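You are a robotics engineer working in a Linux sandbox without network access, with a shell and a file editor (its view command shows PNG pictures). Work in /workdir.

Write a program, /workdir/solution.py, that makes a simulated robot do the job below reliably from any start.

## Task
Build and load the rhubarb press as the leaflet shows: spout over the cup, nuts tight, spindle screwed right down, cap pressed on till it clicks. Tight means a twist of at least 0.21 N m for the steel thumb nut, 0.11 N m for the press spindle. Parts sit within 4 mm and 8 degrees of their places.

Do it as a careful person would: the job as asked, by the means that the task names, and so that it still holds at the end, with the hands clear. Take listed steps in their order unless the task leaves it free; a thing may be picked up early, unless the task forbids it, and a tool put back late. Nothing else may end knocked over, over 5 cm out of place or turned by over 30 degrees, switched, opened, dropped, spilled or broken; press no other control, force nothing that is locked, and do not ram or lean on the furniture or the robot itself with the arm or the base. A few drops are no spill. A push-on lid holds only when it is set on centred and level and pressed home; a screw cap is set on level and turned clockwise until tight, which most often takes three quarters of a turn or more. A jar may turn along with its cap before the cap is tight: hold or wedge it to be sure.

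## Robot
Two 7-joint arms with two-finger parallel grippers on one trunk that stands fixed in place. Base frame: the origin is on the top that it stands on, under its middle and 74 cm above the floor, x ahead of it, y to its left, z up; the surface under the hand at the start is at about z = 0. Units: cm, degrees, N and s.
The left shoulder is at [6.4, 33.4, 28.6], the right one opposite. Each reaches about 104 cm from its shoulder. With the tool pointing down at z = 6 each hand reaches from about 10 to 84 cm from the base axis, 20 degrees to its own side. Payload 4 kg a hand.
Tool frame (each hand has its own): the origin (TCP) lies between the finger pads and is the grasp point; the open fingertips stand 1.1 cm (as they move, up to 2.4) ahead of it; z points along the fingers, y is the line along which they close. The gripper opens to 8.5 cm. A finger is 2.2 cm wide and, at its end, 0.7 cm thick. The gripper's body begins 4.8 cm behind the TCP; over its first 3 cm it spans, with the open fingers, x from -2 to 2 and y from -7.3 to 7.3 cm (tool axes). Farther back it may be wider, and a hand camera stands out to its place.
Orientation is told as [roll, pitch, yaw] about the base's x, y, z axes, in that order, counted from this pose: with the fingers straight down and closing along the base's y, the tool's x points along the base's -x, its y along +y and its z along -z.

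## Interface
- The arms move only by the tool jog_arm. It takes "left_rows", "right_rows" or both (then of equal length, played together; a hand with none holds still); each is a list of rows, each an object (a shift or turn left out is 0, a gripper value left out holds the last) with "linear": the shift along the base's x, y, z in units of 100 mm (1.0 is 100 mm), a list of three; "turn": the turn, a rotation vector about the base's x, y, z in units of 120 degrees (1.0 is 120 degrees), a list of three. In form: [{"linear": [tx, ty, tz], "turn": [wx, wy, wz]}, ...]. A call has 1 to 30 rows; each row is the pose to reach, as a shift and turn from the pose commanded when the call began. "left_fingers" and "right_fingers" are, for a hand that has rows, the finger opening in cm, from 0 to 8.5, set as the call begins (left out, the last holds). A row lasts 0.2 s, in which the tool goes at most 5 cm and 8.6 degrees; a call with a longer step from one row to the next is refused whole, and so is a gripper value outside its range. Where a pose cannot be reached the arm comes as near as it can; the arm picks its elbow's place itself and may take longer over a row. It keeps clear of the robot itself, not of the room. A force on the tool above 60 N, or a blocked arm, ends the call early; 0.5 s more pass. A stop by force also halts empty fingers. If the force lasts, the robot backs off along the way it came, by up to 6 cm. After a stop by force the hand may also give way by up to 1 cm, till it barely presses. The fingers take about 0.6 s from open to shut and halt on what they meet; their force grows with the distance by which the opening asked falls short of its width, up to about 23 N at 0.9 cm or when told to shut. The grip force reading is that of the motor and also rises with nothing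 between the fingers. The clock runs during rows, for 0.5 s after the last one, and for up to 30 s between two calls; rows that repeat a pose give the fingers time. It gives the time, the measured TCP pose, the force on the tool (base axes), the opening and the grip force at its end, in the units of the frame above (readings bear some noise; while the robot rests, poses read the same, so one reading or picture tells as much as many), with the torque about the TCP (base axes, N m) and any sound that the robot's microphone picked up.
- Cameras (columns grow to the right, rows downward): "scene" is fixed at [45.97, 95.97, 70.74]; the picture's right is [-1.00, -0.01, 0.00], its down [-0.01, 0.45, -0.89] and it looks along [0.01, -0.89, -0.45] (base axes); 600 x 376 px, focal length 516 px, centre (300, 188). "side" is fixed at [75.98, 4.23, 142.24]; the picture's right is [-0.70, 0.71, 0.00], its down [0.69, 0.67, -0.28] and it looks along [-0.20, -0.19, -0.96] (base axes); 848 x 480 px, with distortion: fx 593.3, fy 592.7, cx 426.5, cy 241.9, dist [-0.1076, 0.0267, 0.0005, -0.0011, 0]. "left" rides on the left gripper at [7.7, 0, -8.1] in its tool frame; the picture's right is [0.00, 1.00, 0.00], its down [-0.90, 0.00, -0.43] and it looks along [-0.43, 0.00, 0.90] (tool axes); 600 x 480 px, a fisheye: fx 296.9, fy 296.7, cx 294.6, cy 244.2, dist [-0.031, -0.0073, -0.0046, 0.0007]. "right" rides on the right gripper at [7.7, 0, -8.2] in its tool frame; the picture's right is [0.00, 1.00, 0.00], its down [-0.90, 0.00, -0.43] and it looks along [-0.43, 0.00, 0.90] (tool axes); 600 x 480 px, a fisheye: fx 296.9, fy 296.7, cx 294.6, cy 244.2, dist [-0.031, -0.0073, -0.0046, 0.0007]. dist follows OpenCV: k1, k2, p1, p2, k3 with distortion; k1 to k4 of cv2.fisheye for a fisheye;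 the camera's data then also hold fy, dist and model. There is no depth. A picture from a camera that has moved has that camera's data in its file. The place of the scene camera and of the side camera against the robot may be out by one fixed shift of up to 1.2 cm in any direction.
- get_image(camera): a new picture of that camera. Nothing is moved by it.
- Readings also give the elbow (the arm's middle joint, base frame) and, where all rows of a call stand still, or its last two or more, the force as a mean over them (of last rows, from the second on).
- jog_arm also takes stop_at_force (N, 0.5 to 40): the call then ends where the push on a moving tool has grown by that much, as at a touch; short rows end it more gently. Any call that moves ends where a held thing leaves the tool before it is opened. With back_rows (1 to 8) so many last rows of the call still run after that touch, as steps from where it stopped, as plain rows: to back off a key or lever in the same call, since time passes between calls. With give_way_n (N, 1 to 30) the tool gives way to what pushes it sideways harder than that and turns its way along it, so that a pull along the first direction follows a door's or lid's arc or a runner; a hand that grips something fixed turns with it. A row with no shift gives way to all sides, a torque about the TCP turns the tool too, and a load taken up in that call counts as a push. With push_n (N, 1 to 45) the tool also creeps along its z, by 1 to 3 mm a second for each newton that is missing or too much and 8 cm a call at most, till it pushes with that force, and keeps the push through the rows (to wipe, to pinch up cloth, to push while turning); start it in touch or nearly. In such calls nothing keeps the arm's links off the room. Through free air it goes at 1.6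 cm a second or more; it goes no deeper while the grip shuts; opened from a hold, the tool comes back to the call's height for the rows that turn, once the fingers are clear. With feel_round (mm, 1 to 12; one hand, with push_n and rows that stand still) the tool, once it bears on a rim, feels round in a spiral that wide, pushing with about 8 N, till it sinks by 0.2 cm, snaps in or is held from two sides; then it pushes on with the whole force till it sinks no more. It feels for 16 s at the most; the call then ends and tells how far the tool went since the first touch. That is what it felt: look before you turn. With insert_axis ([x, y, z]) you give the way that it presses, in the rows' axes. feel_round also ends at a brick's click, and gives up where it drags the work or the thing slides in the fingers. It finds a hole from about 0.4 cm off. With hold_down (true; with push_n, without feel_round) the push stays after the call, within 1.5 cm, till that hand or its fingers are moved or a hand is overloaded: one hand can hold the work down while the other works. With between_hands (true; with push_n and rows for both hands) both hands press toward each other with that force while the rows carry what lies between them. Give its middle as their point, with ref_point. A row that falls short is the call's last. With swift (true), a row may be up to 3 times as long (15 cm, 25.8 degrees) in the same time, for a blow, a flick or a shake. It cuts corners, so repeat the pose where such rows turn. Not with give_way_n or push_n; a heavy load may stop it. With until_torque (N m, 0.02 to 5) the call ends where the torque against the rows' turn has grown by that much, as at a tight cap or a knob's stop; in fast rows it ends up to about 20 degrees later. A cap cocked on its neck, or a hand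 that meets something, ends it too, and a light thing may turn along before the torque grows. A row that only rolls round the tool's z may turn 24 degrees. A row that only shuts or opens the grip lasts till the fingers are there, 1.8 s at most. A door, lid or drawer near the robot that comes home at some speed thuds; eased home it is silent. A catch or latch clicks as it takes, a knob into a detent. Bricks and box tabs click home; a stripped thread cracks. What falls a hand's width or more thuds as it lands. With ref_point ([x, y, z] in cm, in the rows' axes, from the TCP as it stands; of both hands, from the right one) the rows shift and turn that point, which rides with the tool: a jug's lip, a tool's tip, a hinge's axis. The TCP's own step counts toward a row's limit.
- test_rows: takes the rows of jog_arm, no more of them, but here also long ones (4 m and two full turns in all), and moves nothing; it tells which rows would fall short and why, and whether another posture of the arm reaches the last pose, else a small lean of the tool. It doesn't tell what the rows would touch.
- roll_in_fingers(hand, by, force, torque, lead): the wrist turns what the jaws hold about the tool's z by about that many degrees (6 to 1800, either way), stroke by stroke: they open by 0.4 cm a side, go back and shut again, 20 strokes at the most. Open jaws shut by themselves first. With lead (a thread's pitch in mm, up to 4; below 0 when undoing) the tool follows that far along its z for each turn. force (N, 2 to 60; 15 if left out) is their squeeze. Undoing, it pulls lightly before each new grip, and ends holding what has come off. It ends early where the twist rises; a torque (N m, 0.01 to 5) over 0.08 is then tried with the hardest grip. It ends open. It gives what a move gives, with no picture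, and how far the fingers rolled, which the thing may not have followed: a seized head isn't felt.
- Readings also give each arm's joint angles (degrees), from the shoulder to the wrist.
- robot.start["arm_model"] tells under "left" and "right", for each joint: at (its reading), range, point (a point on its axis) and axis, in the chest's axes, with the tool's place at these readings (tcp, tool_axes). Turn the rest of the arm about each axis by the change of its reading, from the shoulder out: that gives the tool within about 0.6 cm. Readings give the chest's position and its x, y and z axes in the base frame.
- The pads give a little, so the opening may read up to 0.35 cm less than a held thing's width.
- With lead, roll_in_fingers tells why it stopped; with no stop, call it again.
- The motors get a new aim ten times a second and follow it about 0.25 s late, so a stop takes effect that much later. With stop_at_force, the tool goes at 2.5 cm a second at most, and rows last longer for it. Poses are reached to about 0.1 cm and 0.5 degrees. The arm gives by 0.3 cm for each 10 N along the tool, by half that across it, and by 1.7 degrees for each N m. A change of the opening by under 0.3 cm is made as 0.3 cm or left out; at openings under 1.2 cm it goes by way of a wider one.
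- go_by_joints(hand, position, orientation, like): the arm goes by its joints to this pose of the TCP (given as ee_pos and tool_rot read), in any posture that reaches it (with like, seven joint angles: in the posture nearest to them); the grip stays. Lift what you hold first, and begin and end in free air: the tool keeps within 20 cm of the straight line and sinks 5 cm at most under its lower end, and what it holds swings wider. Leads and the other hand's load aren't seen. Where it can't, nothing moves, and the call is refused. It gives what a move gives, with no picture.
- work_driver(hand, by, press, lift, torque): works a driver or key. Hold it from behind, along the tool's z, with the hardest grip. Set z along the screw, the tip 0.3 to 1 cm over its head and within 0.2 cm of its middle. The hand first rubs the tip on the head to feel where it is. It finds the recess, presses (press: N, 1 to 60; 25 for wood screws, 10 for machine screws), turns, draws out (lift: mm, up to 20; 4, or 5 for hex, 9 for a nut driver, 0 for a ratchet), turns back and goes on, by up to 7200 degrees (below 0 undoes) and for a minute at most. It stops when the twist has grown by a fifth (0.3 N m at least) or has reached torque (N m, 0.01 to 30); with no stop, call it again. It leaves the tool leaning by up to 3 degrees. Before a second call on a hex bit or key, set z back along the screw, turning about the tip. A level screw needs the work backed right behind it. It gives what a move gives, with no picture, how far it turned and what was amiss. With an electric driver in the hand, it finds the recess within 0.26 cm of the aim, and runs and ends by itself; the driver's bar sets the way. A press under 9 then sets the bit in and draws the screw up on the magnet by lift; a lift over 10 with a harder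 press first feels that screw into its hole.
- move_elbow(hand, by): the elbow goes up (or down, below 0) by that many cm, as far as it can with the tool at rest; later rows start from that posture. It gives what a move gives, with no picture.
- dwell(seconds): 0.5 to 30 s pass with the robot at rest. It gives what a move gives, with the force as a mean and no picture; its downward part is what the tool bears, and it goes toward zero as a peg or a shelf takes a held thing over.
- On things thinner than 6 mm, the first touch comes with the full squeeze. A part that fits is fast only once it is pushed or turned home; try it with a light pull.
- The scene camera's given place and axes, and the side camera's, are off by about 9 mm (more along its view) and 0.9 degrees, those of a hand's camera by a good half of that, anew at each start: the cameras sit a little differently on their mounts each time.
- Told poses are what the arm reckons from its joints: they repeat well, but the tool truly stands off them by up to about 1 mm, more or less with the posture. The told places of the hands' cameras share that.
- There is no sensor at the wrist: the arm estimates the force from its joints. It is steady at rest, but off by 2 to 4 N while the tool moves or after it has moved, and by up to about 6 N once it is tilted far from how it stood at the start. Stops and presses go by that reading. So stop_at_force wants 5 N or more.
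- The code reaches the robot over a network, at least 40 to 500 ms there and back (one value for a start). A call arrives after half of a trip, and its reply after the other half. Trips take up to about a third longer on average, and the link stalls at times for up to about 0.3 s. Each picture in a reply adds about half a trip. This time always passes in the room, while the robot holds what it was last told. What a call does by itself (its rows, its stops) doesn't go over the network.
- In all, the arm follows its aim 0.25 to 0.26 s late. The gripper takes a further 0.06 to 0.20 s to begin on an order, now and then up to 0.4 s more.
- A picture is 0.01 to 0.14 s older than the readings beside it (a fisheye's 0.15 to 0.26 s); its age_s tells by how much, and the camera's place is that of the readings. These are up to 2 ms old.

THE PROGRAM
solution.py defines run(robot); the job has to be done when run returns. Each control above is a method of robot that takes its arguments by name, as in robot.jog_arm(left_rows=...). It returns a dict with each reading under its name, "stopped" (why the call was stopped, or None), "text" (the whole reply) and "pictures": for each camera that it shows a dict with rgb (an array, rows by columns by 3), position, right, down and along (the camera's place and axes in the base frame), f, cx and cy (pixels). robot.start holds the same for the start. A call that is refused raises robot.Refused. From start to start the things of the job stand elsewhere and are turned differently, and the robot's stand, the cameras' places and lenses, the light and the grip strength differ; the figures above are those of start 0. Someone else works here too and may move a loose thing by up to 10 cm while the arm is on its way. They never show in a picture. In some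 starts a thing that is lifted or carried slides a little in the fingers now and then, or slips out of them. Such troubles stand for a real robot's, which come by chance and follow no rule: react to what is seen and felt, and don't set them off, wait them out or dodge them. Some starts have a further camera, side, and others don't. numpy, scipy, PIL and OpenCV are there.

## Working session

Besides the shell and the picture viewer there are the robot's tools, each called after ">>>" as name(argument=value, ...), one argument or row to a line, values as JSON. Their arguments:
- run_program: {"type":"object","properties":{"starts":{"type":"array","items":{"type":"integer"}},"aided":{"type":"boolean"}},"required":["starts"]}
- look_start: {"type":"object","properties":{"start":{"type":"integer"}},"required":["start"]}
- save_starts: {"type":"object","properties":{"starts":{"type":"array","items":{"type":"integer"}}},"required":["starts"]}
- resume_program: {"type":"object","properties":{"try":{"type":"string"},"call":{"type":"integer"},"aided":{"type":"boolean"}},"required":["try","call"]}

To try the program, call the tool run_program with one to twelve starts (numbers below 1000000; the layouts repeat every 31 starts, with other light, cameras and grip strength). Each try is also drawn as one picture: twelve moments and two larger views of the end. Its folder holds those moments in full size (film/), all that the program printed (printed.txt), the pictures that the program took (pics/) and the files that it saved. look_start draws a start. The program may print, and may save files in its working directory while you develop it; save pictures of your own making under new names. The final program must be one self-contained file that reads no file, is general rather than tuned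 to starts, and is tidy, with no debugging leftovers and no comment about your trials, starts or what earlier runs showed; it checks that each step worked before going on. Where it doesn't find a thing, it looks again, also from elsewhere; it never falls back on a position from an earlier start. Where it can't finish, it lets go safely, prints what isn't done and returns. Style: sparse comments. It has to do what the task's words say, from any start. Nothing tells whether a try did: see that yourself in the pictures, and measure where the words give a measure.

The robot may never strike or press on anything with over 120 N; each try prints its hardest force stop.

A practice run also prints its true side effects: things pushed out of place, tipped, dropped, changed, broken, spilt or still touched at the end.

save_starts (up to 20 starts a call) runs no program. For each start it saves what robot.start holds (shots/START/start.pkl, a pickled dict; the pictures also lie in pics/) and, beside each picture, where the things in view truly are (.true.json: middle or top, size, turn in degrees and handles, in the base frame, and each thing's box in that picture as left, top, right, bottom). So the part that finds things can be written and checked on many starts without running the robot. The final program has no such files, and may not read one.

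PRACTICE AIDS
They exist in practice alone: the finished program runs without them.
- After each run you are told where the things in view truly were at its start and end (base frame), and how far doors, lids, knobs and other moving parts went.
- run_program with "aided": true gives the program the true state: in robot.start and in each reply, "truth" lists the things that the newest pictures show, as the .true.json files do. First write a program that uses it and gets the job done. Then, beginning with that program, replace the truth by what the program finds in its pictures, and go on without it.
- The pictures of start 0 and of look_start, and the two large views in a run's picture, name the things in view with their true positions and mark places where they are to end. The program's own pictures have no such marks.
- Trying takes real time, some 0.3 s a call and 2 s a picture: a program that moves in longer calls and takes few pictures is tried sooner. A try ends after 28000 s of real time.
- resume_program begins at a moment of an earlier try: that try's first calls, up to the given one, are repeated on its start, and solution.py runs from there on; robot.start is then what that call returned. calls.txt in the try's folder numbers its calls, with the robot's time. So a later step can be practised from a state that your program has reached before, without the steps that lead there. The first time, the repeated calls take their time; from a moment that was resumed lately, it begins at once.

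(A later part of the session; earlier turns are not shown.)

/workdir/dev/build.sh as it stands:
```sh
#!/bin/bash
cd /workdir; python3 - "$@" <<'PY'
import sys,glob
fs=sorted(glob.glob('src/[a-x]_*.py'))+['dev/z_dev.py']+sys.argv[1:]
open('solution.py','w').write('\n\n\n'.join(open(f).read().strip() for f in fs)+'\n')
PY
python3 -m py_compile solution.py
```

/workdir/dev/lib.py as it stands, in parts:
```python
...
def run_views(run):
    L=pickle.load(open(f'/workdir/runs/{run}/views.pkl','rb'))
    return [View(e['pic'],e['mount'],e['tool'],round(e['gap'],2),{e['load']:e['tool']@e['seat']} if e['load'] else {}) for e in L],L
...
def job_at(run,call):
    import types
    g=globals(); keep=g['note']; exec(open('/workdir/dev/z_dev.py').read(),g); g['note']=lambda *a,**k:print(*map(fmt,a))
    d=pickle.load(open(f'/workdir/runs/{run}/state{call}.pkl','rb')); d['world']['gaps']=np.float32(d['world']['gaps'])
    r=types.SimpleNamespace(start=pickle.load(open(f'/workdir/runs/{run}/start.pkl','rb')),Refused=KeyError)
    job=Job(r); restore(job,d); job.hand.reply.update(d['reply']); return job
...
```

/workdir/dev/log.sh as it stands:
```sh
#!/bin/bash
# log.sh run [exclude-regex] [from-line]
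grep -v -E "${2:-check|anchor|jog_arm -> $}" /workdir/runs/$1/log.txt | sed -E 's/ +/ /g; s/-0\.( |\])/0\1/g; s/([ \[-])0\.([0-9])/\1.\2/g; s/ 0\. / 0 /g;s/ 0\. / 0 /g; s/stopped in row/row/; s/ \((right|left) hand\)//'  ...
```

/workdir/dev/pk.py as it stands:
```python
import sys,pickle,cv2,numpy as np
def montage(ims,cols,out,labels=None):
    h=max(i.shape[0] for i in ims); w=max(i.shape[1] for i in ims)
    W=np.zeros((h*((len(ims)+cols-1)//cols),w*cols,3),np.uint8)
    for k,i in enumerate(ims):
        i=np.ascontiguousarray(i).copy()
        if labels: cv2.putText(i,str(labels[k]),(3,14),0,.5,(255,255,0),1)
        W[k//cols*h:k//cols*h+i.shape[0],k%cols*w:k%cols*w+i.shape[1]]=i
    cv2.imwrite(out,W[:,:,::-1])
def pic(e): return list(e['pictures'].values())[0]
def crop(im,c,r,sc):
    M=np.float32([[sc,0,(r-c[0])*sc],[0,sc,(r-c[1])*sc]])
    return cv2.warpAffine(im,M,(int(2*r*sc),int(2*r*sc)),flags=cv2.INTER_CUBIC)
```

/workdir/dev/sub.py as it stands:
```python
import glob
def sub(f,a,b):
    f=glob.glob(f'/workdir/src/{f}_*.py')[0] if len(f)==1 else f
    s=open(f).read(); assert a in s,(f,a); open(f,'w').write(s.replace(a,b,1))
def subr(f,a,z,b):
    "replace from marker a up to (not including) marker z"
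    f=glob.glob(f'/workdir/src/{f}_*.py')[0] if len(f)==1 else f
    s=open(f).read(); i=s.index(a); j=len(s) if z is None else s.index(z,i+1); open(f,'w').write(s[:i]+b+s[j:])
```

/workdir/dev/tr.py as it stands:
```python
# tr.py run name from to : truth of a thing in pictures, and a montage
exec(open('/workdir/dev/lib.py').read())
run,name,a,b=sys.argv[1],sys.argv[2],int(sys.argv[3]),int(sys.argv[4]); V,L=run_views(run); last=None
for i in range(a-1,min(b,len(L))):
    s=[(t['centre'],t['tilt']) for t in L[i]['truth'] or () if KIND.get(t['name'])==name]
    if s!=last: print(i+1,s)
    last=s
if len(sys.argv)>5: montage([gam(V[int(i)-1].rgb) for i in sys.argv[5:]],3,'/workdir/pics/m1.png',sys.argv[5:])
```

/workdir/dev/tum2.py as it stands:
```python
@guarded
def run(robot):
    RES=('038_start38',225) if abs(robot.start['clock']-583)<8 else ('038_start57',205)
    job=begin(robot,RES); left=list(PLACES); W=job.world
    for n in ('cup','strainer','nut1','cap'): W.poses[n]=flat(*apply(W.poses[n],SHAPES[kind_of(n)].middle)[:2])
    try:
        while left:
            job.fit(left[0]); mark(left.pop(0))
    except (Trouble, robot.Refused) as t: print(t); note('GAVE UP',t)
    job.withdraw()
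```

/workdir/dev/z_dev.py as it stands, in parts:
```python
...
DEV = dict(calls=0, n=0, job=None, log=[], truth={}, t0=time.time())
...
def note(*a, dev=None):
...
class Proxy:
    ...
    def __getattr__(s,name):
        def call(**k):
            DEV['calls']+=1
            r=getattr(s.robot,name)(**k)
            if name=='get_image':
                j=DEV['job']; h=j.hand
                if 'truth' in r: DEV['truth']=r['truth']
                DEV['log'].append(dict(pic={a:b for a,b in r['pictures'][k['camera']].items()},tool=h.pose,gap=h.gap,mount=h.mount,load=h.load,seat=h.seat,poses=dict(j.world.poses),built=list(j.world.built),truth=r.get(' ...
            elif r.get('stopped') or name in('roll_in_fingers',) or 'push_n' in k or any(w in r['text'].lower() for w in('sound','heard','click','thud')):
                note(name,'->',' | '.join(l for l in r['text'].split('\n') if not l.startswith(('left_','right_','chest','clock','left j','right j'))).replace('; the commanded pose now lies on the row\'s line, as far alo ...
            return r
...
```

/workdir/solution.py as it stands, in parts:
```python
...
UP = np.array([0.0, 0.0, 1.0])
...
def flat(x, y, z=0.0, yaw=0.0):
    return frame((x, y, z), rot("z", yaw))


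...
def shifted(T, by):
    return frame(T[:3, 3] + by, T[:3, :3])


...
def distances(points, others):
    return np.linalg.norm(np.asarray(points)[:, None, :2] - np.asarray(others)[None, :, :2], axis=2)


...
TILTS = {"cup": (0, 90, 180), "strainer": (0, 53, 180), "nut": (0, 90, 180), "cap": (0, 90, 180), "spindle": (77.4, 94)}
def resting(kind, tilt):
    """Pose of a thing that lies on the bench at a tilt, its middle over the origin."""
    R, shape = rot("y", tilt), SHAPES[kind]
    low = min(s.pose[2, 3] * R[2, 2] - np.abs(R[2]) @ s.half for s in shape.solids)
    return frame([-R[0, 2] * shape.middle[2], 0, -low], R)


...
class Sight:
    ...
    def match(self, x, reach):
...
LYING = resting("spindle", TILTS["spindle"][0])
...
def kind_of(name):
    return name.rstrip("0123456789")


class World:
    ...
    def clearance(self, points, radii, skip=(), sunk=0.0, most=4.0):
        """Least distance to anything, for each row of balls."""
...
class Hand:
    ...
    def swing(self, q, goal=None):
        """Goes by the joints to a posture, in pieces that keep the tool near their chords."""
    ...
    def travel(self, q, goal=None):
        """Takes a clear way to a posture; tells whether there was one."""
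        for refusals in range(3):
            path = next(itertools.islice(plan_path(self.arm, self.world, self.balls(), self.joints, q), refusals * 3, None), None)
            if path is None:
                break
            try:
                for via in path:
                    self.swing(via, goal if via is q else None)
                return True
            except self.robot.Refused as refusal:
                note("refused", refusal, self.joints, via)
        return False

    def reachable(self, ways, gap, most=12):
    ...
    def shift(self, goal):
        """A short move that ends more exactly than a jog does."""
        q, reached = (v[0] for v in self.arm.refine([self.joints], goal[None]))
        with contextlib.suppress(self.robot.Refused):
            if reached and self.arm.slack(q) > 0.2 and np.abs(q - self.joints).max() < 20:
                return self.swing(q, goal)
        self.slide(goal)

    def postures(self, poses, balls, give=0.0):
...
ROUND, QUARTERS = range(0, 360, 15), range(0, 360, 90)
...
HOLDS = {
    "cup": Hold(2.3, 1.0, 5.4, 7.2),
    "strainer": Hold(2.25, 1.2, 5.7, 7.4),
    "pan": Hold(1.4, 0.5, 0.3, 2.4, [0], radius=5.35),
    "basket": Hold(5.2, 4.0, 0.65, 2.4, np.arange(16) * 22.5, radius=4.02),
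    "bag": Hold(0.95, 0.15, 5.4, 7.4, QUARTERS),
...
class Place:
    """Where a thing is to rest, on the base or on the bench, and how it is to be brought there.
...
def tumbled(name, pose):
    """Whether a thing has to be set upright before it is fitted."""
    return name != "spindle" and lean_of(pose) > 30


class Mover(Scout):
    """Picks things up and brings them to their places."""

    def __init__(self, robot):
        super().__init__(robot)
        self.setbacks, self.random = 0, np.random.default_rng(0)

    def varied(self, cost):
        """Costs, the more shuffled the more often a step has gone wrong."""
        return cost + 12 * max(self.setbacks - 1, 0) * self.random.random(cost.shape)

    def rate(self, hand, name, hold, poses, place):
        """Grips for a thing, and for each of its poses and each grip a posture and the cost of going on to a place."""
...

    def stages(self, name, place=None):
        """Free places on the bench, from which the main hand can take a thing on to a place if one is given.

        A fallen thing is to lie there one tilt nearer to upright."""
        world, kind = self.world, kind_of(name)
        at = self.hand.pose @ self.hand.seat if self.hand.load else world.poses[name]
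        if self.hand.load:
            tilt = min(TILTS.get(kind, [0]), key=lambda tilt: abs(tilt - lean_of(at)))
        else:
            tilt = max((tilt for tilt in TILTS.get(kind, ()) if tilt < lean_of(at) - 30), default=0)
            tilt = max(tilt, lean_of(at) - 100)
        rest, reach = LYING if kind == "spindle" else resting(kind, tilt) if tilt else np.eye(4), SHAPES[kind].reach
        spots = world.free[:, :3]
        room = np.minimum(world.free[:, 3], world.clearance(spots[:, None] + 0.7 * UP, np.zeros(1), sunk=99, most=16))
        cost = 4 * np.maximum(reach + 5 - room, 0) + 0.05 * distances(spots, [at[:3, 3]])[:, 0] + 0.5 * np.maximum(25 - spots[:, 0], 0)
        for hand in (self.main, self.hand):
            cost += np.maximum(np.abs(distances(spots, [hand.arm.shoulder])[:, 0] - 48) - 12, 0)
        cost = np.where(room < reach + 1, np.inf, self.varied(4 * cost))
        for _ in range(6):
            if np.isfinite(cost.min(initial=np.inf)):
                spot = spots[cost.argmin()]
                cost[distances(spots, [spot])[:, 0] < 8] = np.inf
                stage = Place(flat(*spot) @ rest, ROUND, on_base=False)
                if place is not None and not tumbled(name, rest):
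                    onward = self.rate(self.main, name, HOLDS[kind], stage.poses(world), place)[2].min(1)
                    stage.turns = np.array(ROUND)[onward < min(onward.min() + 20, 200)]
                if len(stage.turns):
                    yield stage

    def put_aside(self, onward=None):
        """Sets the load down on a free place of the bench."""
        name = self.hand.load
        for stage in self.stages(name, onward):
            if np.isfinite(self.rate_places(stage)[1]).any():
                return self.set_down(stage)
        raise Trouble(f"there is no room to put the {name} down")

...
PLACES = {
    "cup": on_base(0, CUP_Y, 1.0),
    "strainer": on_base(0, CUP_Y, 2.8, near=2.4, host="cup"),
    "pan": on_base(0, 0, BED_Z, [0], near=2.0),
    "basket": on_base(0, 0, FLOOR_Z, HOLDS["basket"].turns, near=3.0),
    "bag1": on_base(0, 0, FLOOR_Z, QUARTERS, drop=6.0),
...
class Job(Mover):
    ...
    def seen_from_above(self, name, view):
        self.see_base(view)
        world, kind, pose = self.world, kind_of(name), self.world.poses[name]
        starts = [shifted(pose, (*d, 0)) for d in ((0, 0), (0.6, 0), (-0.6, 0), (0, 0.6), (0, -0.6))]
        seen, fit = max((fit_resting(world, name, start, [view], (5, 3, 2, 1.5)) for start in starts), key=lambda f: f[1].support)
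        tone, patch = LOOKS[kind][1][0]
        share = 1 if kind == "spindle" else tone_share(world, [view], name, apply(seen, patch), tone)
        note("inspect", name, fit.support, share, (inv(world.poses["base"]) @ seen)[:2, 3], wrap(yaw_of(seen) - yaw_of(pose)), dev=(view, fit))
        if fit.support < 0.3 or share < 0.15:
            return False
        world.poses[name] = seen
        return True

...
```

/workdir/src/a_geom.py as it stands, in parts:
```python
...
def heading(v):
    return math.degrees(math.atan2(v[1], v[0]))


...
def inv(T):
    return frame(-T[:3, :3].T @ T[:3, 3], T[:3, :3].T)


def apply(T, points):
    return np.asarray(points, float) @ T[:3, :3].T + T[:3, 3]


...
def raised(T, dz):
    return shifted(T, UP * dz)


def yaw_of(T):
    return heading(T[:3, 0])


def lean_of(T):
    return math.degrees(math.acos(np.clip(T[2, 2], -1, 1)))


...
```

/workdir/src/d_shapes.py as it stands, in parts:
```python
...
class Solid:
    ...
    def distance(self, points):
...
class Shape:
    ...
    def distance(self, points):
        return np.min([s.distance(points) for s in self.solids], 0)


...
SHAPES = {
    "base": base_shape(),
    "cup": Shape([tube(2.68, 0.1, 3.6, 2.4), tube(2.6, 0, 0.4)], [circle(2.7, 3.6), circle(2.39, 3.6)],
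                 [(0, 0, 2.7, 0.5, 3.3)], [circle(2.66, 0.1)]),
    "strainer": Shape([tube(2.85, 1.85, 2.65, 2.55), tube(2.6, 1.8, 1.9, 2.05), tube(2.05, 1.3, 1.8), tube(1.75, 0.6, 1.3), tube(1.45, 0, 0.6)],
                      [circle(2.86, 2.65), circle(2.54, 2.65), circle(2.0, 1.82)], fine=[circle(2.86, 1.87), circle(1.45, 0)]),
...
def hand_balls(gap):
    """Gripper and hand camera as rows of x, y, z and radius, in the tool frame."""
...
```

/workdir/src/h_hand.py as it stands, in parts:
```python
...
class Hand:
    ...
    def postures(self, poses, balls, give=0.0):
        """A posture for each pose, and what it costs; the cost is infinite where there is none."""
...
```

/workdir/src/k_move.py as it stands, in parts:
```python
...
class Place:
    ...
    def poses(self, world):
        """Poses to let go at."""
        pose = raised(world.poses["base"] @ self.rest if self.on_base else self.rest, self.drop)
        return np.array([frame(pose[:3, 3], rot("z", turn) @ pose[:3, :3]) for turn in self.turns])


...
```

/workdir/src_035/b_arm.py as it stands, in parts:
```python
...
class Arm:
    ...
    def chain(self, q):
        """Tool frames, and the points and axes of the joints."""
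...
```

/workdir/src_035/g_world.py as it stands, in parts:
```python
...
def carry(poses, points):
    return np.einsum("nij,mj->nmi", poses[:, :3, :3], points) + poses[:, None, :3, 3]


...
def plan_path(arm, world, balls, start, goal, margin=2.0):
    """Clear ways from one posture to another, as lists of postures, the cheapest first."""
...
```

View /workdir/pics/m1.png

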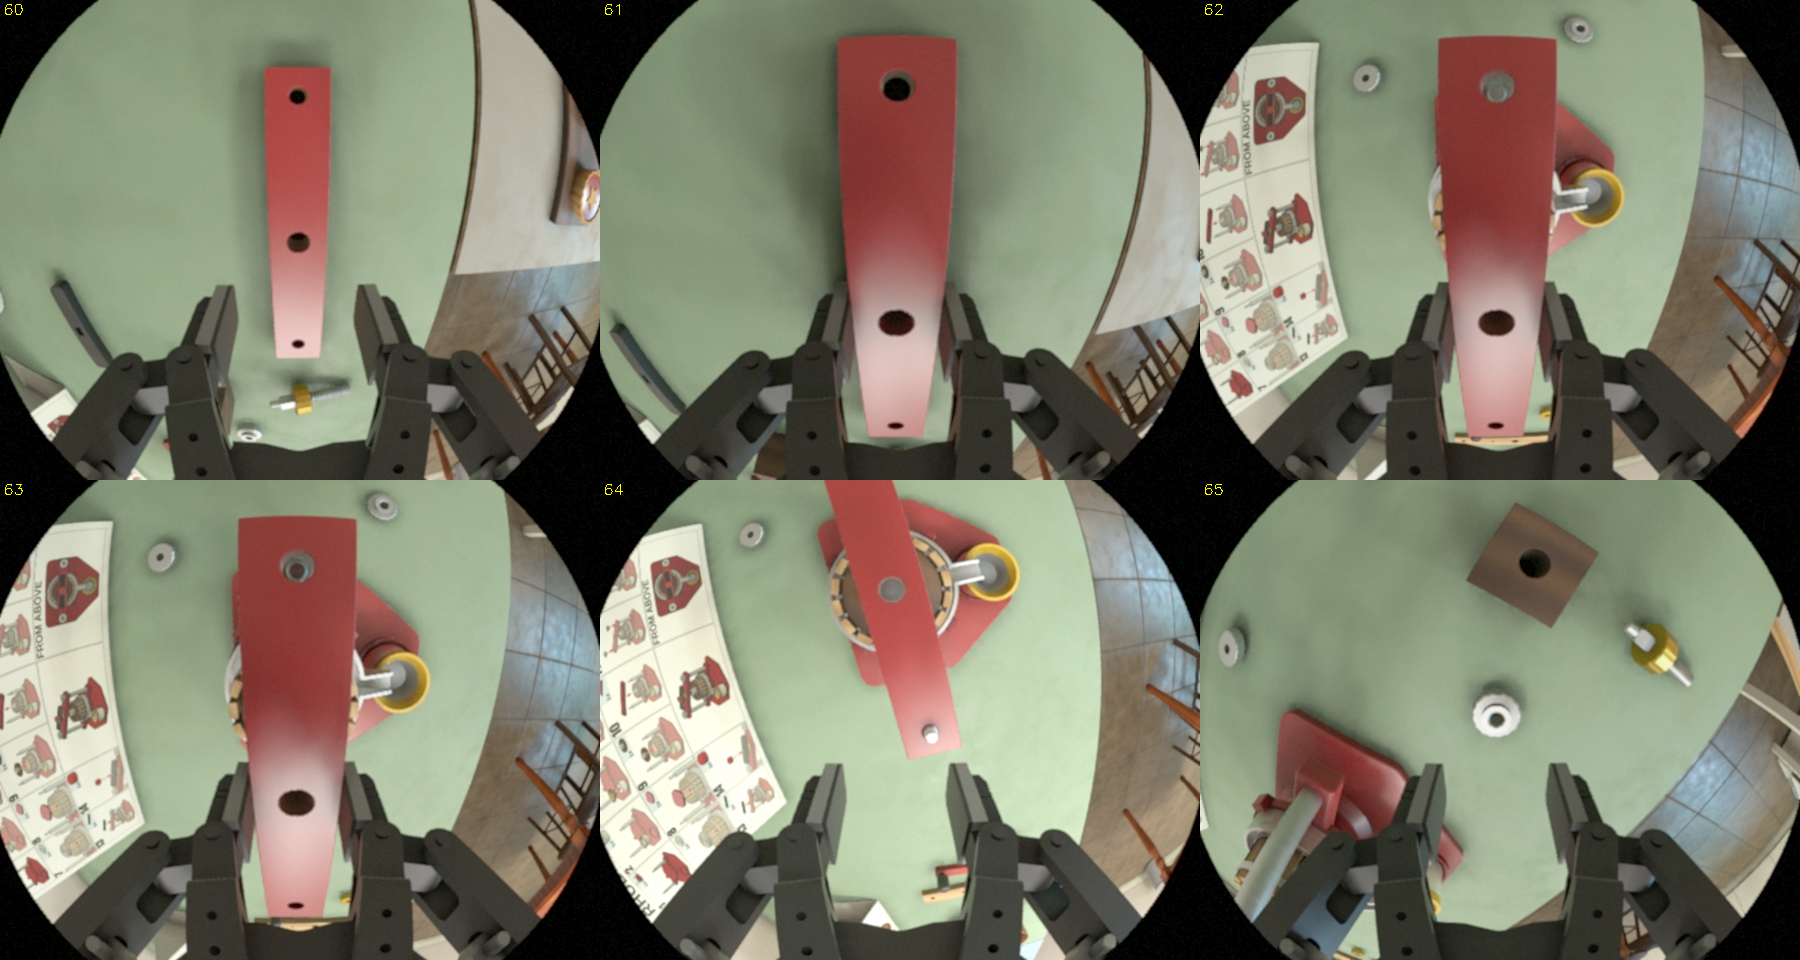

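```bash
cd /workdir; sed -n 452,466p runs/039_start57/calls.txt | cut -c1-330; cat > /tmp/a.py <<'E'
exec(open('/workdir/dev/lib.py').read())
V,L=run_views('039_start57')
for i in (58,59,60,61,62,63,64,70):
    print(i+1,L[i]['call'],[{k:t[k] for k in t if k not in('name','box','size')} for t in L[i]['truth'] if 'spindle' in t['name'] and 'cap' not in t['name']], L[i]['tool'][:3,3])
E
python3 /tmp/a.py
```

```text
452 922.4 s jog_arm
453 926.2 s go_by_joints
454 926.3 s get_image
455 927.3 s go_by_joints
456 930.8 s jog_arm
457 932.2 s jog_arm
458 932.3 s get_image
459 933.7 s jog_arm
460 937.7 s go_by_joints
461 938.8 s go_by_joints
462 938.9 s get_image
463 940.1 s go_by_joints
464 941.3 s jog_arm
465 941.4 s get_image
466 942.5 s go_by_joints
59 452 [{'centre': [44.0, -8.7, 1.4], 'yaw': 45.0, 'tilt': 77, 'foot_top_z': [-0.9, 3.7]}] [ 55.61 -44.81  24.94]
60 455 [{'centre': [44.0, -8.7, 1.4], 'yaw': 45.0, 'tilt': 77, 'foot_top_z': [-0.9, 3.7]}, {'centre': [37.5, -16.2, 2.3], 'yaw': 135.0, 'tilt': 0, 'foot_top_z': [0.0, 4.5]}] [31.56  1.61  9.44]
61 459 [{'centre': [44.0, -8.7, 1.4], 'yaw': 45.0, 'tilt': 77, 'foot_top_z': [-0.9, 3.7]}, {'centre': [37.5, -16.2, 2.3], 'yaw': 135.0, 'tilt': 0, 'foot_top_z': [0.0, 4.5]}] [31.65  1.81  2.44]
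62 463 [{'centre': [44.1, -8.9, 1.4], 'yaw': 12.0, 'tilt': 77, 'foot_top_z': [-1.2, 3.9]}, {'centre': [37.5, -16.2, 2.3], 'yaw': 135.0, 'tilt': 0, 'foot_top_z': [0.0, 4.5]}] [ 51.62 -38.21  22.89]
63 466 [{'centre': [44.1, -8.9, 1.4], 'yaw': 12.0, 'tilt': 77, 'foot_top_z': [-1.2, 3.9]}, {'centre': [37.5, -16.2, 2.3], 'yaw': 135.0, 'tilt': 0, 'foot_top_z': [0.0, 4.5]}] [ 51.61 -38.21  21.5 ]
64 473 [{'centre': [44.1, -8.9, 1.4], 'yaw': 12.0, 'tilt': 77, 'foot_top_z': [-1.2, 3.9]}] [ 55.56 -44.74  24.97]
65 478 [{'centre': [44.1, -8.9, 1.4], 'yaw': 12.0, 'tilt': 77, 'foot_top_z': [-1.2, 3.9]}, {'centre': [37.5, -16.2, 2.3], 'yaw': 135.0, 'tilt': 0, 'foot_top_z': [0.0, 4.5]}] [ 45.53 -20.23   9.7 ]
71 495 [{'centre': [44.1, -8.9, 1.4], 'yaw': 12.0, 'tilt': 77, 'foot_top_z': [-1.2, 3.9]}, {'centre': [37.5, -16.2, 2.3], 'yaw': 135.0, 'tilt': 0, 'foot_top_z': [0.0, 4.5]}] [ 53.5  -16.39   9.48]
```

```bash
cd /workdir; ls runs/039_start57 | grep -v -E '^fit|^state' ; ls runs/039_start57 | grep state; cat dev/replay.py | head -40
```

```text
calls.txt
film
film.png
log.txt
pics
printed.txt
solution.py
start.pkl
views.pkl
state254.pkl
state302.pkl
state324.pkl
state363.pkl
state385.pkl
state407.pkl
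state429.pkl
state452.pkl
state473.pkl
exec(open('/workdir/dev/lib.py').read())
import types
kinds=sys.argv[1].split(','); runs=sys.argv[2:]
LOG=[]; ALL=[]
def note(*a,dev=None): LOG.append(a)
for run in runs:
    V,L=run_views(run); h=types.SimpleNamespace(load=None,seat=None); job=Mover.__new__(Mover); job.hand=h; out=''
    for i,(v,e) in enumerate(zip(V,L)):
        if not e['load'] or (kinds!=['all'] and kind_of(e['load']) not in kinds):
            h.load=None
            if out: print(out); out=''
            continue
        job.world=world_of(e); first=h.load is None; k=kind_of(e['load'])
        if first: h.load,h.seat=e['load'],e['seat']; out=f'{run[:3]}_{run[9:]} p{i} {k}:'; n=0
        n+=1
        if n>3: continue
        try: job.see_load(v,resting=first)
        except Trouble as t: out+=' LOST'
        T=e['tool']@h.seat; c=apply(T,SHAPES[k].middle if k!='pan' else [0,-1.35,1.1])
        t=min((t for t in e['truth'] if KIND.get(t['name'])==k),key=lambda t:np.linalg.norm(t['centre']-c),default=None)
        if t:
            d=rot('z',yaw_of(e['tool'])).T@(np.array(t['centre'])-c)
            ALL.append(np.r_[d,lean_of(T)-t['tilt']]); s=LOG[-1]; sup=f'{s[2]:.2f}' if first else '/'.join(f'{x:.2f}'[1:] for x in (s[2],s[4]))
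            out+=f" [{d[0]*10:.1f} {d[1]*10:.1f} {d[2]*10:.1f}|{lean_of(T)-t['tilt']:.0f} {sup}]"
    if out: print(out)
A=np.abs(ALL); print('median',np.median(A,0)*10,'90%',np.percentile(A,90,0)*10)
```

```bash
cd /workdir; cat > /tmp/a.py <<'E'
exec(open('/workdir/dev/lib.py').read())
V,L=run_views('039_start57')
job=job_at('039_start57',452); h=job.hand; W=job.world
e=L[60]; W.poses=dict(e['poses']); h.load,h.seat=e['load'],e['seat']
q0,_=h.postures(raised(e['tool'],7)[None],hand_balls(3.4)); q1,_=h.postures(L[61]['tool'][None],hand_balls(3.4))
print(q0,q1)
balls=h.balls(3.4)
for p in itertools.islice(plan_path(h.arm,W,balls,q0[0],q1[0]),2):
    print('path',p)
    qs=np.vstack([np.linspace(a,b,12) for a,b in zip([q0[0]]+p,p)])
    T=h.arm.chain(qs)[0]; P=carry(T,balls[:,:3])
    for t,pp in zip(T,P): print(t[:3,3],round(lean_of(t@h.seat)),round(yaw_of(t)),'low',pp[:,2].min().round(1),'sp',SHAPES['spindle'].distance(apply(inv(W.poses['spindle']),pp)).min().round(1))
    break
E
python3 /tmp/a.py
```

```text
[[ 53.48  32.45   0.   106.47   0.16  41.08  81.77]] [[ -6.63  24.3    0.    90.3    0.16  65.37 141.73]]
path [array([ -6.63,  22.76,   0.  ,  86.82,   0.15,  70.38, 141.75]), array([ -6.63,  24.3 ,   0.  ,  90.3 ,   0.16,  65.37, 141.73])]
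[31.65  1.81  9.44] 0 135 low 7.0 sp 6.7
[35.21 -0.4  10.77] 0 135 low 8.3 sp 5.5
[38.53 -3.   12.14] 0 135 low 9.7 sp 6.6
[41.58 -5.98 13.55] 0 135 low 11.1 sp 8.0
[44.31 -9.3  14.99] 0 135 low 12.5 sp 9.4
[ 46.67 -12.92  16.47] 0 135 low 14.0 sp 10.9
[ 48.64 -16.79  17.98] 0 135 low 15.5 sp 12.4
[ 50.17 -20.88  19.52] 0 135 low 17.1 sp 14.3
[ 51.25 -25.12  21.08] 0 135 low 18.6 sp 17.2
[ 51.86 -29.46  22.66] 0 135 low 20.2 sp 20.7
[ 51.98 -33.84  24.27] 0 135 low 21.8 sp 24.4
[ 51.62 -38.21  25.89] 0 135 low 23.4 sp 28.3
[ 51.62 -38.21  25.89] 0 135 low 23.4 sp 28.3
[ 51.63 -38.21  25.61] 0 135 low 23.2 sp 28.1
[ 51.64 -38.21  25.34] 0 135 low 22.9 sp 27.9
[ 51.64 -38.21  25.07] 0 135 low 22.6 sp 27.7
[ 51.65 -38.21  24.79] 0 135 low 22.3 sp 27.5
[ 51.65 -38.21  24.52] 0 135 low 22.1 sp 27.3
[ 51.65 -38.21  24.25] 0 135 low 21.8 sp 27.1
[ 51.65 -38.21  23.97] 0 135 low 21.5 sp 26.9
[ 51.64 -38.21  23.7 ] 0 135 low 21.3 sp 26.7
[ 51.64 -38.21  23.43] 0 135 low 21.0 sp 26.5
[ 51.63 -38.21  23.16] 0 135 low 20.7 sp 26.3
[ 51.62 -38.21  22.89] 0 135 low 20.4 sp 26.1
```

```bash
cd /workdir; cat > /tmp/e.py <<'E'
import sys; sys.path.insert(0,'/workdir/dev')
from sub import *
subr('k','    def stages(self','    def put_aside','''    def free_spots(self, name, near):
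        """Free spots of the bench within easy reach, the best first."""
        world, reach = self.world, SHAPES[kind_of(name)].reach
        spots = world.free[:, :3]
        room = np.minimum(world.free[:, 3], world.clearance(spots[:, None] + 0.7 * UP, np.zeros(1), sunk=99, most=16))
        cost = 4 * np.maximum(reach + 5 - room, 0) + 0.05 * distances(spots, [near])[:, 0] + 0.5 * np.maximum(25 - spots[:, 0], 0)
        for hand in (self.main, self.hand):
            cost += np.maximum(np.abs(distances(spots, [hand.arm.shoulder])[:, 0] - 48) - 12, 0)
        cost = np.where(room < reach + 1, np.inf, self.varied(4 * cost))
        while np.isfinite(cost.min(initial=np.inf)):
            spot = spots[cost.argmin()]
            cost[distances(spots, [spot])[:, 0] < 8] = np.inf
            yield spot

    def stages(self, name, place=None):
        """Places on the bench, from which the main hand can take a thing on to a place if one is given.

        A fallen thing is to lie there one tilt nearer to upright, or failing that as it does now."""
        world, kind = self.world, kind_of(name)
        at = self.hand.pose @ self.hand.seat if self.hand.load else world.poses[name]
        tilts = [min(TILTS.get(kind, [0]), key=lambda tilt: abs(tilt - lean_of(at)))]
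        if tumbled(name, at) and not self.hand.load:
            tilts.insert(0, next_tilt(kind, tilts[0]))
        for tilt in tilts:
            rest = LYING if kind == "spindle" else resting(kind, tilt)
            for spot in itertools.islice(self.free_spots(name, at[:3, 3]), 8):
                stage = Place(flat(*spot) @ rest, ROUND, on_base=False)
                if place is not None:
                    goal = Place(flat(*spot) @ resting(kind, next_tilt(kind, tilt)), ROUND, on_base=False) if tumbled(name, rest) else place
                    onward = self.rate(self.main, name, HOLDS[kind], stage.poses(world), goal)[2].min(1)
                    stage.turns = np.array(ROUND)[onward < min(onward.min() + 20, 200)]
                if len(stage.turns):
                    yield stage

''')
sub('k','''class Mover(Scout):''','''def next_tilt(kind, tilt):
    """The tilt that a fallen thing is given next on its way to upright."""
    return max(tilt - 100, *(lower for lower in TILTS[kind] if lower < tilt))


class Mover(Scout):''')
sub('l','''        starts = [shifted(pose, (*d, 0)) for d in ((0, 0), (0.6, 0), (-0.6, 0), (0, 0.6), (0, -0.6))]
''','''        offsets = np.linspace(-0.9, 0.9, 7 if PLACES[name].drop else 3)
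        starts = [shifted(pose, offset) for offset in spots(offsets, offsets, [0])]
''')
sub('h','''            try:
                for via in path:
                    self.swing(via, goal if via is q else None)
                return True
            except self.robot.Refused as refusal:
                note("refused", refusal, self.joints, via)
''','''            with contextlib.suppress(self.robot.Refused):
                for via in path:
                    self.swing(via, goal if via is q else None)
                return True
''')
sub('/workdir/dev/z_dev.py','''            r=getattr(s.robot,name)(**k)
''','''            try: r=getattr(s.robot,name)(**k)
            except s.Refused as e: DEV['calls']-=1; note('refused',name,e); raise
''')
E
python3 /tmp/e.py
cat > dev/release.sh <<'E'
#!/bin/bash
# the self-contained program: the sources without their note(...) lines
cd /workdir; python3 - <<'PY'
import glob,re
fs=sorted(glob.glob('src/[a-x]_*.py'))
s='\n\n\n'.join(open(f).read().strip() for f in fs)+'\n'
s=''.join(l for l in s.splitlines(True) if not re.match(r'\s*note\(',l))
assert 'note(' not in s
open('solution.py','w').write(s)
PY
python3 -m py_compile solution.py && wc -l solution.py; python3 -m pyflakes solution.py 2>/dev/null
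E
chmod +x dev/release.sh; dev/release.sh; python3 -c "import pyflakes" ; dev/build.sh dev/tum2.py
```

```text
2047 solution.pyTraceback (most recent call last):
  File "<string>", line 1, in <module>
    import pyflakes
ModuleNotFoundError: No module named 'pyflakes'
```

>>> resume_program(
  try="038_start57",
  call=205,
  aided=true,
)

```text
start 57: the program ran to its end; ended at 2232 s after 701 calls; force stops 0; side effects: none; picture: runs/046_start57/film.png
truly, at the start (base frame, cm): press base middle [54.1, -35.7, 9.2], turned 135.0 degrees; juice cup middle [52.7, -13.3, 1.8], turned 108.0 degrees; juice strainer middle [63.1, -22.8, 1.3], turned -75.0 degrees; juice pan middle [75.8, -43.5, 1.1], turned 137.0 degrees; press basket middle [87.8, -50.0, 2.9], turned 143.0 degrees; rhubarb pulp bag middle [67.7, -54.2, 0.9], turned -137.0 degrees; drain disc middle [73.0, -61.3, 0.5], turned 164.0 degrees; rhubarb pulp bag middle [64.0, -70.3, 0.9], turned -33.0 degrees; press plate middle [57.5, -58.7, 1.4], turned 38.0 degrees; press beam middle [31.7, 1.9, 0.9], turned -45.0 degrees; press handle middle [23.5, -19.9, 0.7], turned -36.0 degrees; steel thumb nut middle [44.5, -23.7, 0.8], turned 127.0 degrees; steel thumb nut middle [33.8, -38.9, 0.8], turned -145.0 degrees; press spindle middle [44.0, -8.7, 1.4], turned 45.0 degrees; spindle cap middle [43.6, 1.8, 0.9], turned 107.0 degrees; rhubarb press leaflet middle [30.9, -61.6, 13.3], turned 131.0 degrees
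truly, at the end (base frame, cm): press base middle [54.1, -35.7, 9.2], turned 135.0 degrees; juice cup middle [58.5, -31.6, 2.8], turned -3.0 degrees; juice strainer middle [58.5, -31.7, 4.1], turned -64.0 degrees; juice pan middle [52.6, -37.3, 6.7], turned 136.0 degrees; press basket middle [51.6, -38.2, 8.9], turned 135.0 degrees; rhubarb pulp bag middle [51.5, -38.2, 6.9], turned -136.0 degrees; drain disc middle [51.4, -38.0, 8.2], turned -141.0 degrees; rhubarb pulp bag middle [51.6, -38.3, 9.6], turned -45.0 degrees; press plate middle [51.7, -38.2, 11.9], turned 69.0 degrees; press beam middle [51.7, -38.2, 16.7], turned -45.0 degrees; press handle middle [51.7, -38.2, 19.7], turned 55.0 degrees; steel thumb nut middle [45.8, -32.3, 18.4], turned 178.0 degrees; steel thumb nut middle [57.5, -44.0, 18.4], turned 131.0 degrees; press spindle middle [51.7, -38.2, 17.4], turned 55.0 degrees; spindle cap middle [51.7, -38.2, 21.2], turned 125.0 degrees
cup: not where they were: cup
strainer: not where they were: strainer
strainer: the strainer does not sit right
pan: the fingers got no proper hold of the pan
pan: not where they were: pan
nut1: the thread of the nut1 has not caught
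nut1: the nut1 does not meet its stud
nut1: the nut1 does not meet its stud
nut1: the nut1 does not meet its stud
nut1: the nut1 does not meet its stud
nut1: the nut1 does not meet its stud
nut1: not where they were: nut1, spindle
nut1: not where they were: spindle
nut1: not where they were: spindle
nut1: not where they were: spindle
```

>>> resume_program(
  try="038_start38",
  call=225,
  aided=true,
)

```text
start 38: the program ran to its end; ended at 2427 s after 690 calls; force stops 0; side effects: none; picture: runs/047_start38/film.png
truly, at the start (base frame, cm): press base middle [42.0, -37.4, 9.2], turned -55.0 degrees; juice cup middle [53.6, -15.1, 1.8], turned -62.0 degrees; juice strainer middle [23.4, 7.0, 1.3], turned -108.0 degrees; juice pan middle [67.3, -33.5, 1.1], turned -134.0 degrees; press basket middle [90.9, -48.0, 2.9], turned 116.0 degrees; rhubarb pulp bag middle [80.8, -40.6, 0.9], turned 46.0 degrees; drain disc middle [67.2, -55.3, 0.5], turned 44.0 degrees; rhubarb pulp bag middle [60.7, -44.7, 0.9], turned -26.0 degrees; press plate middle [58.9, -60.7, 1.4], turned -160.0 degrees; press beam middle [15.3, -8.4, 0.9], turned -165.0 degrees; press handle middle [20.5, -30.3, 0.7], turned 136.0 degrees; steel thumb nut middle [45.0, -12.5, 0.8], turned -89.0 degrees; steel thumb nut middle [34.2, -23.5, 0.8], turned 155.0 degrees; press spindle middle [36.7, -2.3, 1.4], turned -173.0 degrees; spindle cap middle [27.0, -2.1, 0.9], turned 14.0 degrees; rhubarb press leaflet middle [31.5, -60.3, 13.3], turned 135.0 degrees
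truly, at the end (base frame, cm): press base middle [42.0, -37.4, 9.2], turned -55.0 degrees; juice cup middle [37.1, -40.9, 2.8], turned -145.0 degrees; juice strainer middle [37.1, -40.8, 4.1], turned 93.0 degrees; juice pan middle [43.9, -36.1, 6.7], turned -55.0 degrees; press basket middle [44.9, -35.3, 8.9], turned 103.0 degrees; rhubarb pulp bag middle [44.9, -35.4, 6.9], turned 35.0 degrees; drain disc middle [44.9, -35.5, 8.2], turned 5.0 degrees; rhubarb pulp bag middle [44.8, -35.4, 9.6], turned -55.0 degrees; press plate middle [44.9, -35.3, 11.9], turned -155.0 degrees; press beam middle [44.9, -35.5, 16.7], turned 125.0 degrees; press handle middle [44.9, -35.5, 19.7], turned 45.0 degrees; steel thumb nut middle [49.6, -42.2, 18.4], turned 150.0 degrees; steel thumb nut middle [40.1, -28.6, 18.4], turned 92.0 degrees; press spindle middle [44.9, -35.5, 17.4], turned -135.0 degrees; spindle cap middle [44.9, -35.5, 21.2], turned -81.0 degrees
cup: not where they were: cup
nut1: the nut1 does not meet its stud
nut1: the nut1 does not meet its stud
nut1: the nut1 does not meet its stud
nut1: the nut1 does not meet its stud
nut1: the thread of the nut1 has not caught
nut1: the nut1 does not meet its stud
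nut1: the nut1 does not meet its stud
nut1: the nut1 does not meet its stud
nut1: the nut1 does not meet its stud
nut1: the nut1 does not meet its stud
nut1: not where they were: nut1
```

```bash
cd /workdir; dev/log.sh 046_start57 'anchor|jog_arm -> $|seat |load |: force$' | cut -c1-140 | awk '/MARK cup/{p=1} /MARK basket/{p=0} /MARK beam/{p=1} /MARK nut2/{p=0} p' 
```

```text
[254|p12] MARK cup 50 s
[254|p12] ways strainer (44, 0)
[257|p13] check strainer .20 [-.03 -.01]
[257|p13] check plate .69 [.05 .03]
[257|p13] search strainer 1 False
[264|p16]#10 rests strainer .66 {0: -97, 53: 166, 180: -63} -99 [ 44.48 -53.38 1.16]
[264|p16] TROUBLE strainer not where they were: strainer
[265|p16] ways strainer None
[265|p16] stage right strainer 2.25 [ 54.6 -17.19] 17.26 23.00
[268|p17] check strainer .64 [0. .02]
[271|p17] gripped strainer 5.60 [-.5 2.3 1.4]
[279|p19] lowered .15 [1.9 1.3 2.3]
[281|p19] ways strainer (44, 0)
[284|p20] check strainer .84 [-.07 .04]
[284|p20] check spindle .50 [-.09 .06]
[284|p20] check nut1 .46 [ .04 -.06]
[287|p20] gripped strainer 5.55 [ 1.6 -.7 1.7]
[298|p23] lowered .57 [ .2 -.3 2.4]
[300|p23] lowered .56 [-.8 .9 1.5]
[304|p23] lowered .44 [ 1.3 -1.6 2.2]
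[306|p23] lowered .08 [-.2 .2 2.7]
[310|p24]#18 inspect strainer .91 .96 [-.28 -9.5 ] .00
[310|p24] TROUBLE strainer the strainer does not sit right
[311|p24] ways strainer (99, 0)
[314|p25] check strainer .81 [.09 .03]
[314|p25] check base .68 [.13 .06]
[317|p25] gripped strainer 5.68 [.9 .9 1.6]
[328|p28] lowered .08 [1.7 0 2.3]
[332|p29]#24 inspect strainer .92 .96 [-.26 -9.45] .00
[332|p29] MARK strainer 124 s
[332|p29] ways pan (18, 0)
[335|p30] check pan .79 [-.07 0 ]
[335|p30] check basket .75 [-.04 -.02]
[335|p30] check disc .81 [-.04 -.05]
[335|p30] check bag1 .52 [-.05 -.01]
[338|p30] gripped pan .00 [ 1.2 -1. 3.4]
[339|p30] TROUBLE pan the fingers got no proper hold of the pan
[340|p30] ways pan (15, 0)
[343|p31] check pan .01 [.06 .2 ]
[343|p31] check basket .75 [.07 0 ]
[343|p31] check disc .79 [ .02 -.04]
[343|p31] check bag1 .60 [-.03 -.03]
[343|p31] search pan 1 False
[345|p32] search pan 2 False
[349|p34] search pan 4 [-4.14 6.77]
[349|p34] TROUBLE pan not where they were: pan
[350|p34] ways pan (24, 0)
[353|p35] check pan .74 [-.01 .03]
[353|p35] check bag1 .64 [ .05 -.02]
[356|p35] gripped pan .36 [2.5 1. 1.9]
[369|p38] lowered -.00 [ 0 -.8 2.3]
[373|p39]#30 inspect pan .88 .95 [-.1 .08] 1.10
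[373|p39] MARK pan 152 s
[373|p39] ways basket (30, 32)
[376|p40] check basket .74 [-.03 -.03]
[379|p40] gripped basket .92 [3.1 1.5 2.2]
[390|p43] lowered .21 [.1 .7 2.9]
[394|p44]#36 inspect basket .75 .97 [-.03 -.01] .79
[508|p69] MARK beam 236 s
[508|p69] ways nut1 (2, 0)
[512|p70] check nut1 .48 [ .08 -.1 ]
[512|p70] check holder .79 [-.03 .11]
[515|p70] gripped nut1 2.96 [ 1.3 -.4 1.4]
[526|p73] lowered -.26 [.1 1.2 4.3]
[528|p73] TROUBLE nut1 the thread of the nut1 has not caught
[537|p75] lowered -.35 [ 1.5 -2.2 2.9]
[537|p75] TROUBLE nut1 the nut1 does not meet its stud
[544|p76] lowered -.24 [ 3.1 -1.1 3.8]
[546|p76] ways nut1 (2, 0)
[549|p77] check nut1 .56 [ .05 -.13]
[552|p77] gripped nut1 2.96 [ 1.4 -1.1 2.1]
[564|p80] lowered .51 [-.9 -.7 2.3]
[564|p80] TROUBLE nut1 the nut1 does not meet its stud
[573|p82] lowered .53 [-.4 -1.7 2.4]
[573|p82] TROUBLE nut1 the nut1 does not meet its stud
[580|p83] lowered .48 [.2 .2 3.2]
[582|p83] ways nut1 (10, 0)
[585|p84] check nut1 .43 [-.41 -.06]
[588|p84] gripped nut1 2.96 [0. .1 3.2]
[599|p87] lowered -.49 [ 1.1 -.8 2.1]
[599|p87] TROUBLE nut1 the nut1 does not meet its stud
[608|p89] lowered -.46 [-1. 1. 2.8]
[608|p89] TROUBLE nut1 the nut1 does not meet its stud
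[613|p90] lowered -.49 [ 0 -1.3 4.3]
[615|p90] ways nut1 (15, 0)
[618|p91] check nut1 .33 [.14 .05]
[618|p91] check holder .89 [ .05 -.1 ]
[618|p91] check spindle .37 [ .06 -.04]
[618|p91] search nut1 1 False
[624|p94]#91 rests nut1 .53 {0: 27, 90: -6, 180: 69} 27 [ 51.77 -14.34 1.6 ]
[624|p94] search spindle 1 [-5.5 -6.71]
[624|p94] TROUBLE nut1 not where they were: nut1, spindle
[625|p94] ways nut1 None
[625|p94] stage right nut1 1.05 [29.8 3.81] 53.28 40.00
[628|p95] check nut1 .49 [ .12 -.1 ]
[628|p95] check holder .78 [ .09 -.01]
[628|p95] check spindle .26 [ .71 -.76]
[628|p95] search spindle 1 [-.69 4.86]
[628|p95] TROUBLE nut1 not where they were: spindle
[629|p95] ways nut1 None
[629|p95] stage right nut1 1.05 [29.8 -5.19] 76.53 40.00
[632|p96] check nut1 .51 [-.11 -.02]
[632|p96] check holder .69 [-.16 -.04]
[632|p96] check spindle .26 [ .33 -.23]
[632|p96] search spindle 1 [.43 2.01]
[632|p96] TROUBLE nut1 not where they were: spindle
[633|p96] ways nut1 None
[633|p96] stage right nut1 1.05 [ 47.8 -53.19] 84.77 50.00
[636|p97] check nut1 .70 [.03 .21]
[636|p97] check holder .86 [.07 .13]
[639|p97] gripped nut1 3.00 [0. 2.8 1.4]
[643|p98] refused go_by_joints it found no way there; nothing moved
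[644|p98] refused go_by_joints it found no way there; nothing moved
[645|p98] refused go_by_joints it found no way there; nothing moved
[645|p98] refused go_by_joints it found no way there; nothing moved
[646|p98] refused go_by_joints it found no way there; nothing moved
[647|p98] refused go_by_joints it found no way there; nothing moved
[652|p99] lowered .19 [-.2 1.6 1.8]
[654|p99] ways nut1 None
[654|p99] stage right nut1 1.05 [30.6 -5.19] 89.15 40.00
[658|p100] check nut1 .61 [.12 .32]
[661|p100] gripped nut1 2.76 [ .1 -.1 1.7]
[670|p102] lowered .35 [-2.8 -2.4 2.1]
[672|p102] ways nut1 (16, 0)
[675|p103] check nut1 .54 [-.1 .06]
[675|p103] check spindle .21 [ .27 -.11]
[675|p103] search spindle 1 False
[677|p104] search spindle 2 [ 6.24 -.51]
[677|p104] TROUBLE nut1 not where they were: spindle
[678|p104] ways nut1 (10, 0)
[681|p105] check nut1 .64 [.04 .02]
[681|p105] check holder .91 [ .14 -.18]
[684|p105] gripped nut1 2.96 [-.7 -.5 3.7]
[694|p108] lowered -.03 [-.2 .9 2.2]
[705|p109] roll_in_fingers -> fingers rolled: 720.0 | strokes: 5
[705|p109] rolled 720.00 .45 -.01 -153.40
[707|p109] roll_in_fingers -> fingers rolled: 720.0 | strokes: 5
[707|p109] rolled 720.00 .20 .05 -152.90
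[709|p109] roll_in_fingers -> fingers rolled: 651.0 | strokes: 6 | stopped: the twist at the wrist rose to the torque asked for
[709|p109] rolled 651.00 the twist at the wrist rose to the torque asked for .00 .23 -53.40
[711|p109] roll_in_fingers -> fingers rolled: 1.0 | strokes: 2 | stopped: the twist at the wrist rose to the torque asked for
[711|p109] rolled 1.00 the twist at the wrist rose to the torque asked for .00 .05 -55.40
[720|p112]#101 measure nut1 .61 [ 8.31 -.06 17.64] 120.00
[720|p112] MARK nut1 521 s
[720|p112] ways nut2 (4, 0)
[725|p113] check nut2 .67 [0 .12]
[728|p113] gripped nut2 2.96 [.5 .7 1. ]
[739|p116] lowered -.12 [-3. .9 6.7]
[750|p117] roll_in_fingers -> fingers rolled: 720.0 | strokes: 6
[750|p117] rolled 720.00 .45 .15 -56.80
[752|p117] roll_in_fingers -> fingers rolled: 720.0 | strokes: 6
[752|p117] rolled 720.00 .20 .01 -54.80
[754|p117] roll_in_fingers -> fingers rolled: 645.0 | strokes: 6 | stopped: the twist at the wrist rose to the torque asked for
[754|p117] rolled 645.00 the twist at the wrist rose to the torque asked for .00 -.01 -126.50
[756|p117] roll_in_fingers -> fingers rolled: 1.0 | strokes: 2 | stopped: the twist at the wrist rose to the torque asked for
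[756|p117] rolled 1.00 the twist at the wrist rose to the torque asked for .00 -.04 -129.50
[765|p120]#107 measure nut2 .61 [-8.24 -.02 17.63] 30.00
```

```bash
cd /workdir; python3 dev/tr.py 046_start57 spindle 60 125 91 95 96 97 103 104; cat > /tmp/a.py <<'E'
exec(open('/workdir/dev/lib.py').read())
V,L=run_views('046_start57'); last=None
for i in range(68,120):
    p=L[i]['poses'].get('spindle')
    if p is not None:
        s=str(np.round(apply(p,SHAPES['spindle'].middle),1))+f' {heading(p[:3,2]):.0f} {lean_of(p):.0f}'
        if s!=last: print(i+1,s)
        last=s
E
python3 /tmp/a.py
```

```text
60 [([44.0, -8.7, 1.4], 77)]
67 [([44.1, -8.9, 1.4], 77)]
77 []
78 [([44.1, -8.9, 1.4], 77)]
84 []
85 [([44.1, -8.9, 1.4], 77)]
91 []
98 [([44.1, -8.9, 1.4], 77)]
123 [([51.7, -38.5, 25.4], 0)]
124 [([51.6, -38.5, 22.3], 0)]
125 [([51.7, -38.2, 18.4], 0)]
69 [43.8 -8.6  1.4] -129 77
95 [43.2 -9.8  1.4] 47 77
96 [43.2 -9.5  1.6] -29 94
97 [42.3 -8.8  1.4] -59 77
105 [44.1 -8.9  1.4] -133 77
```

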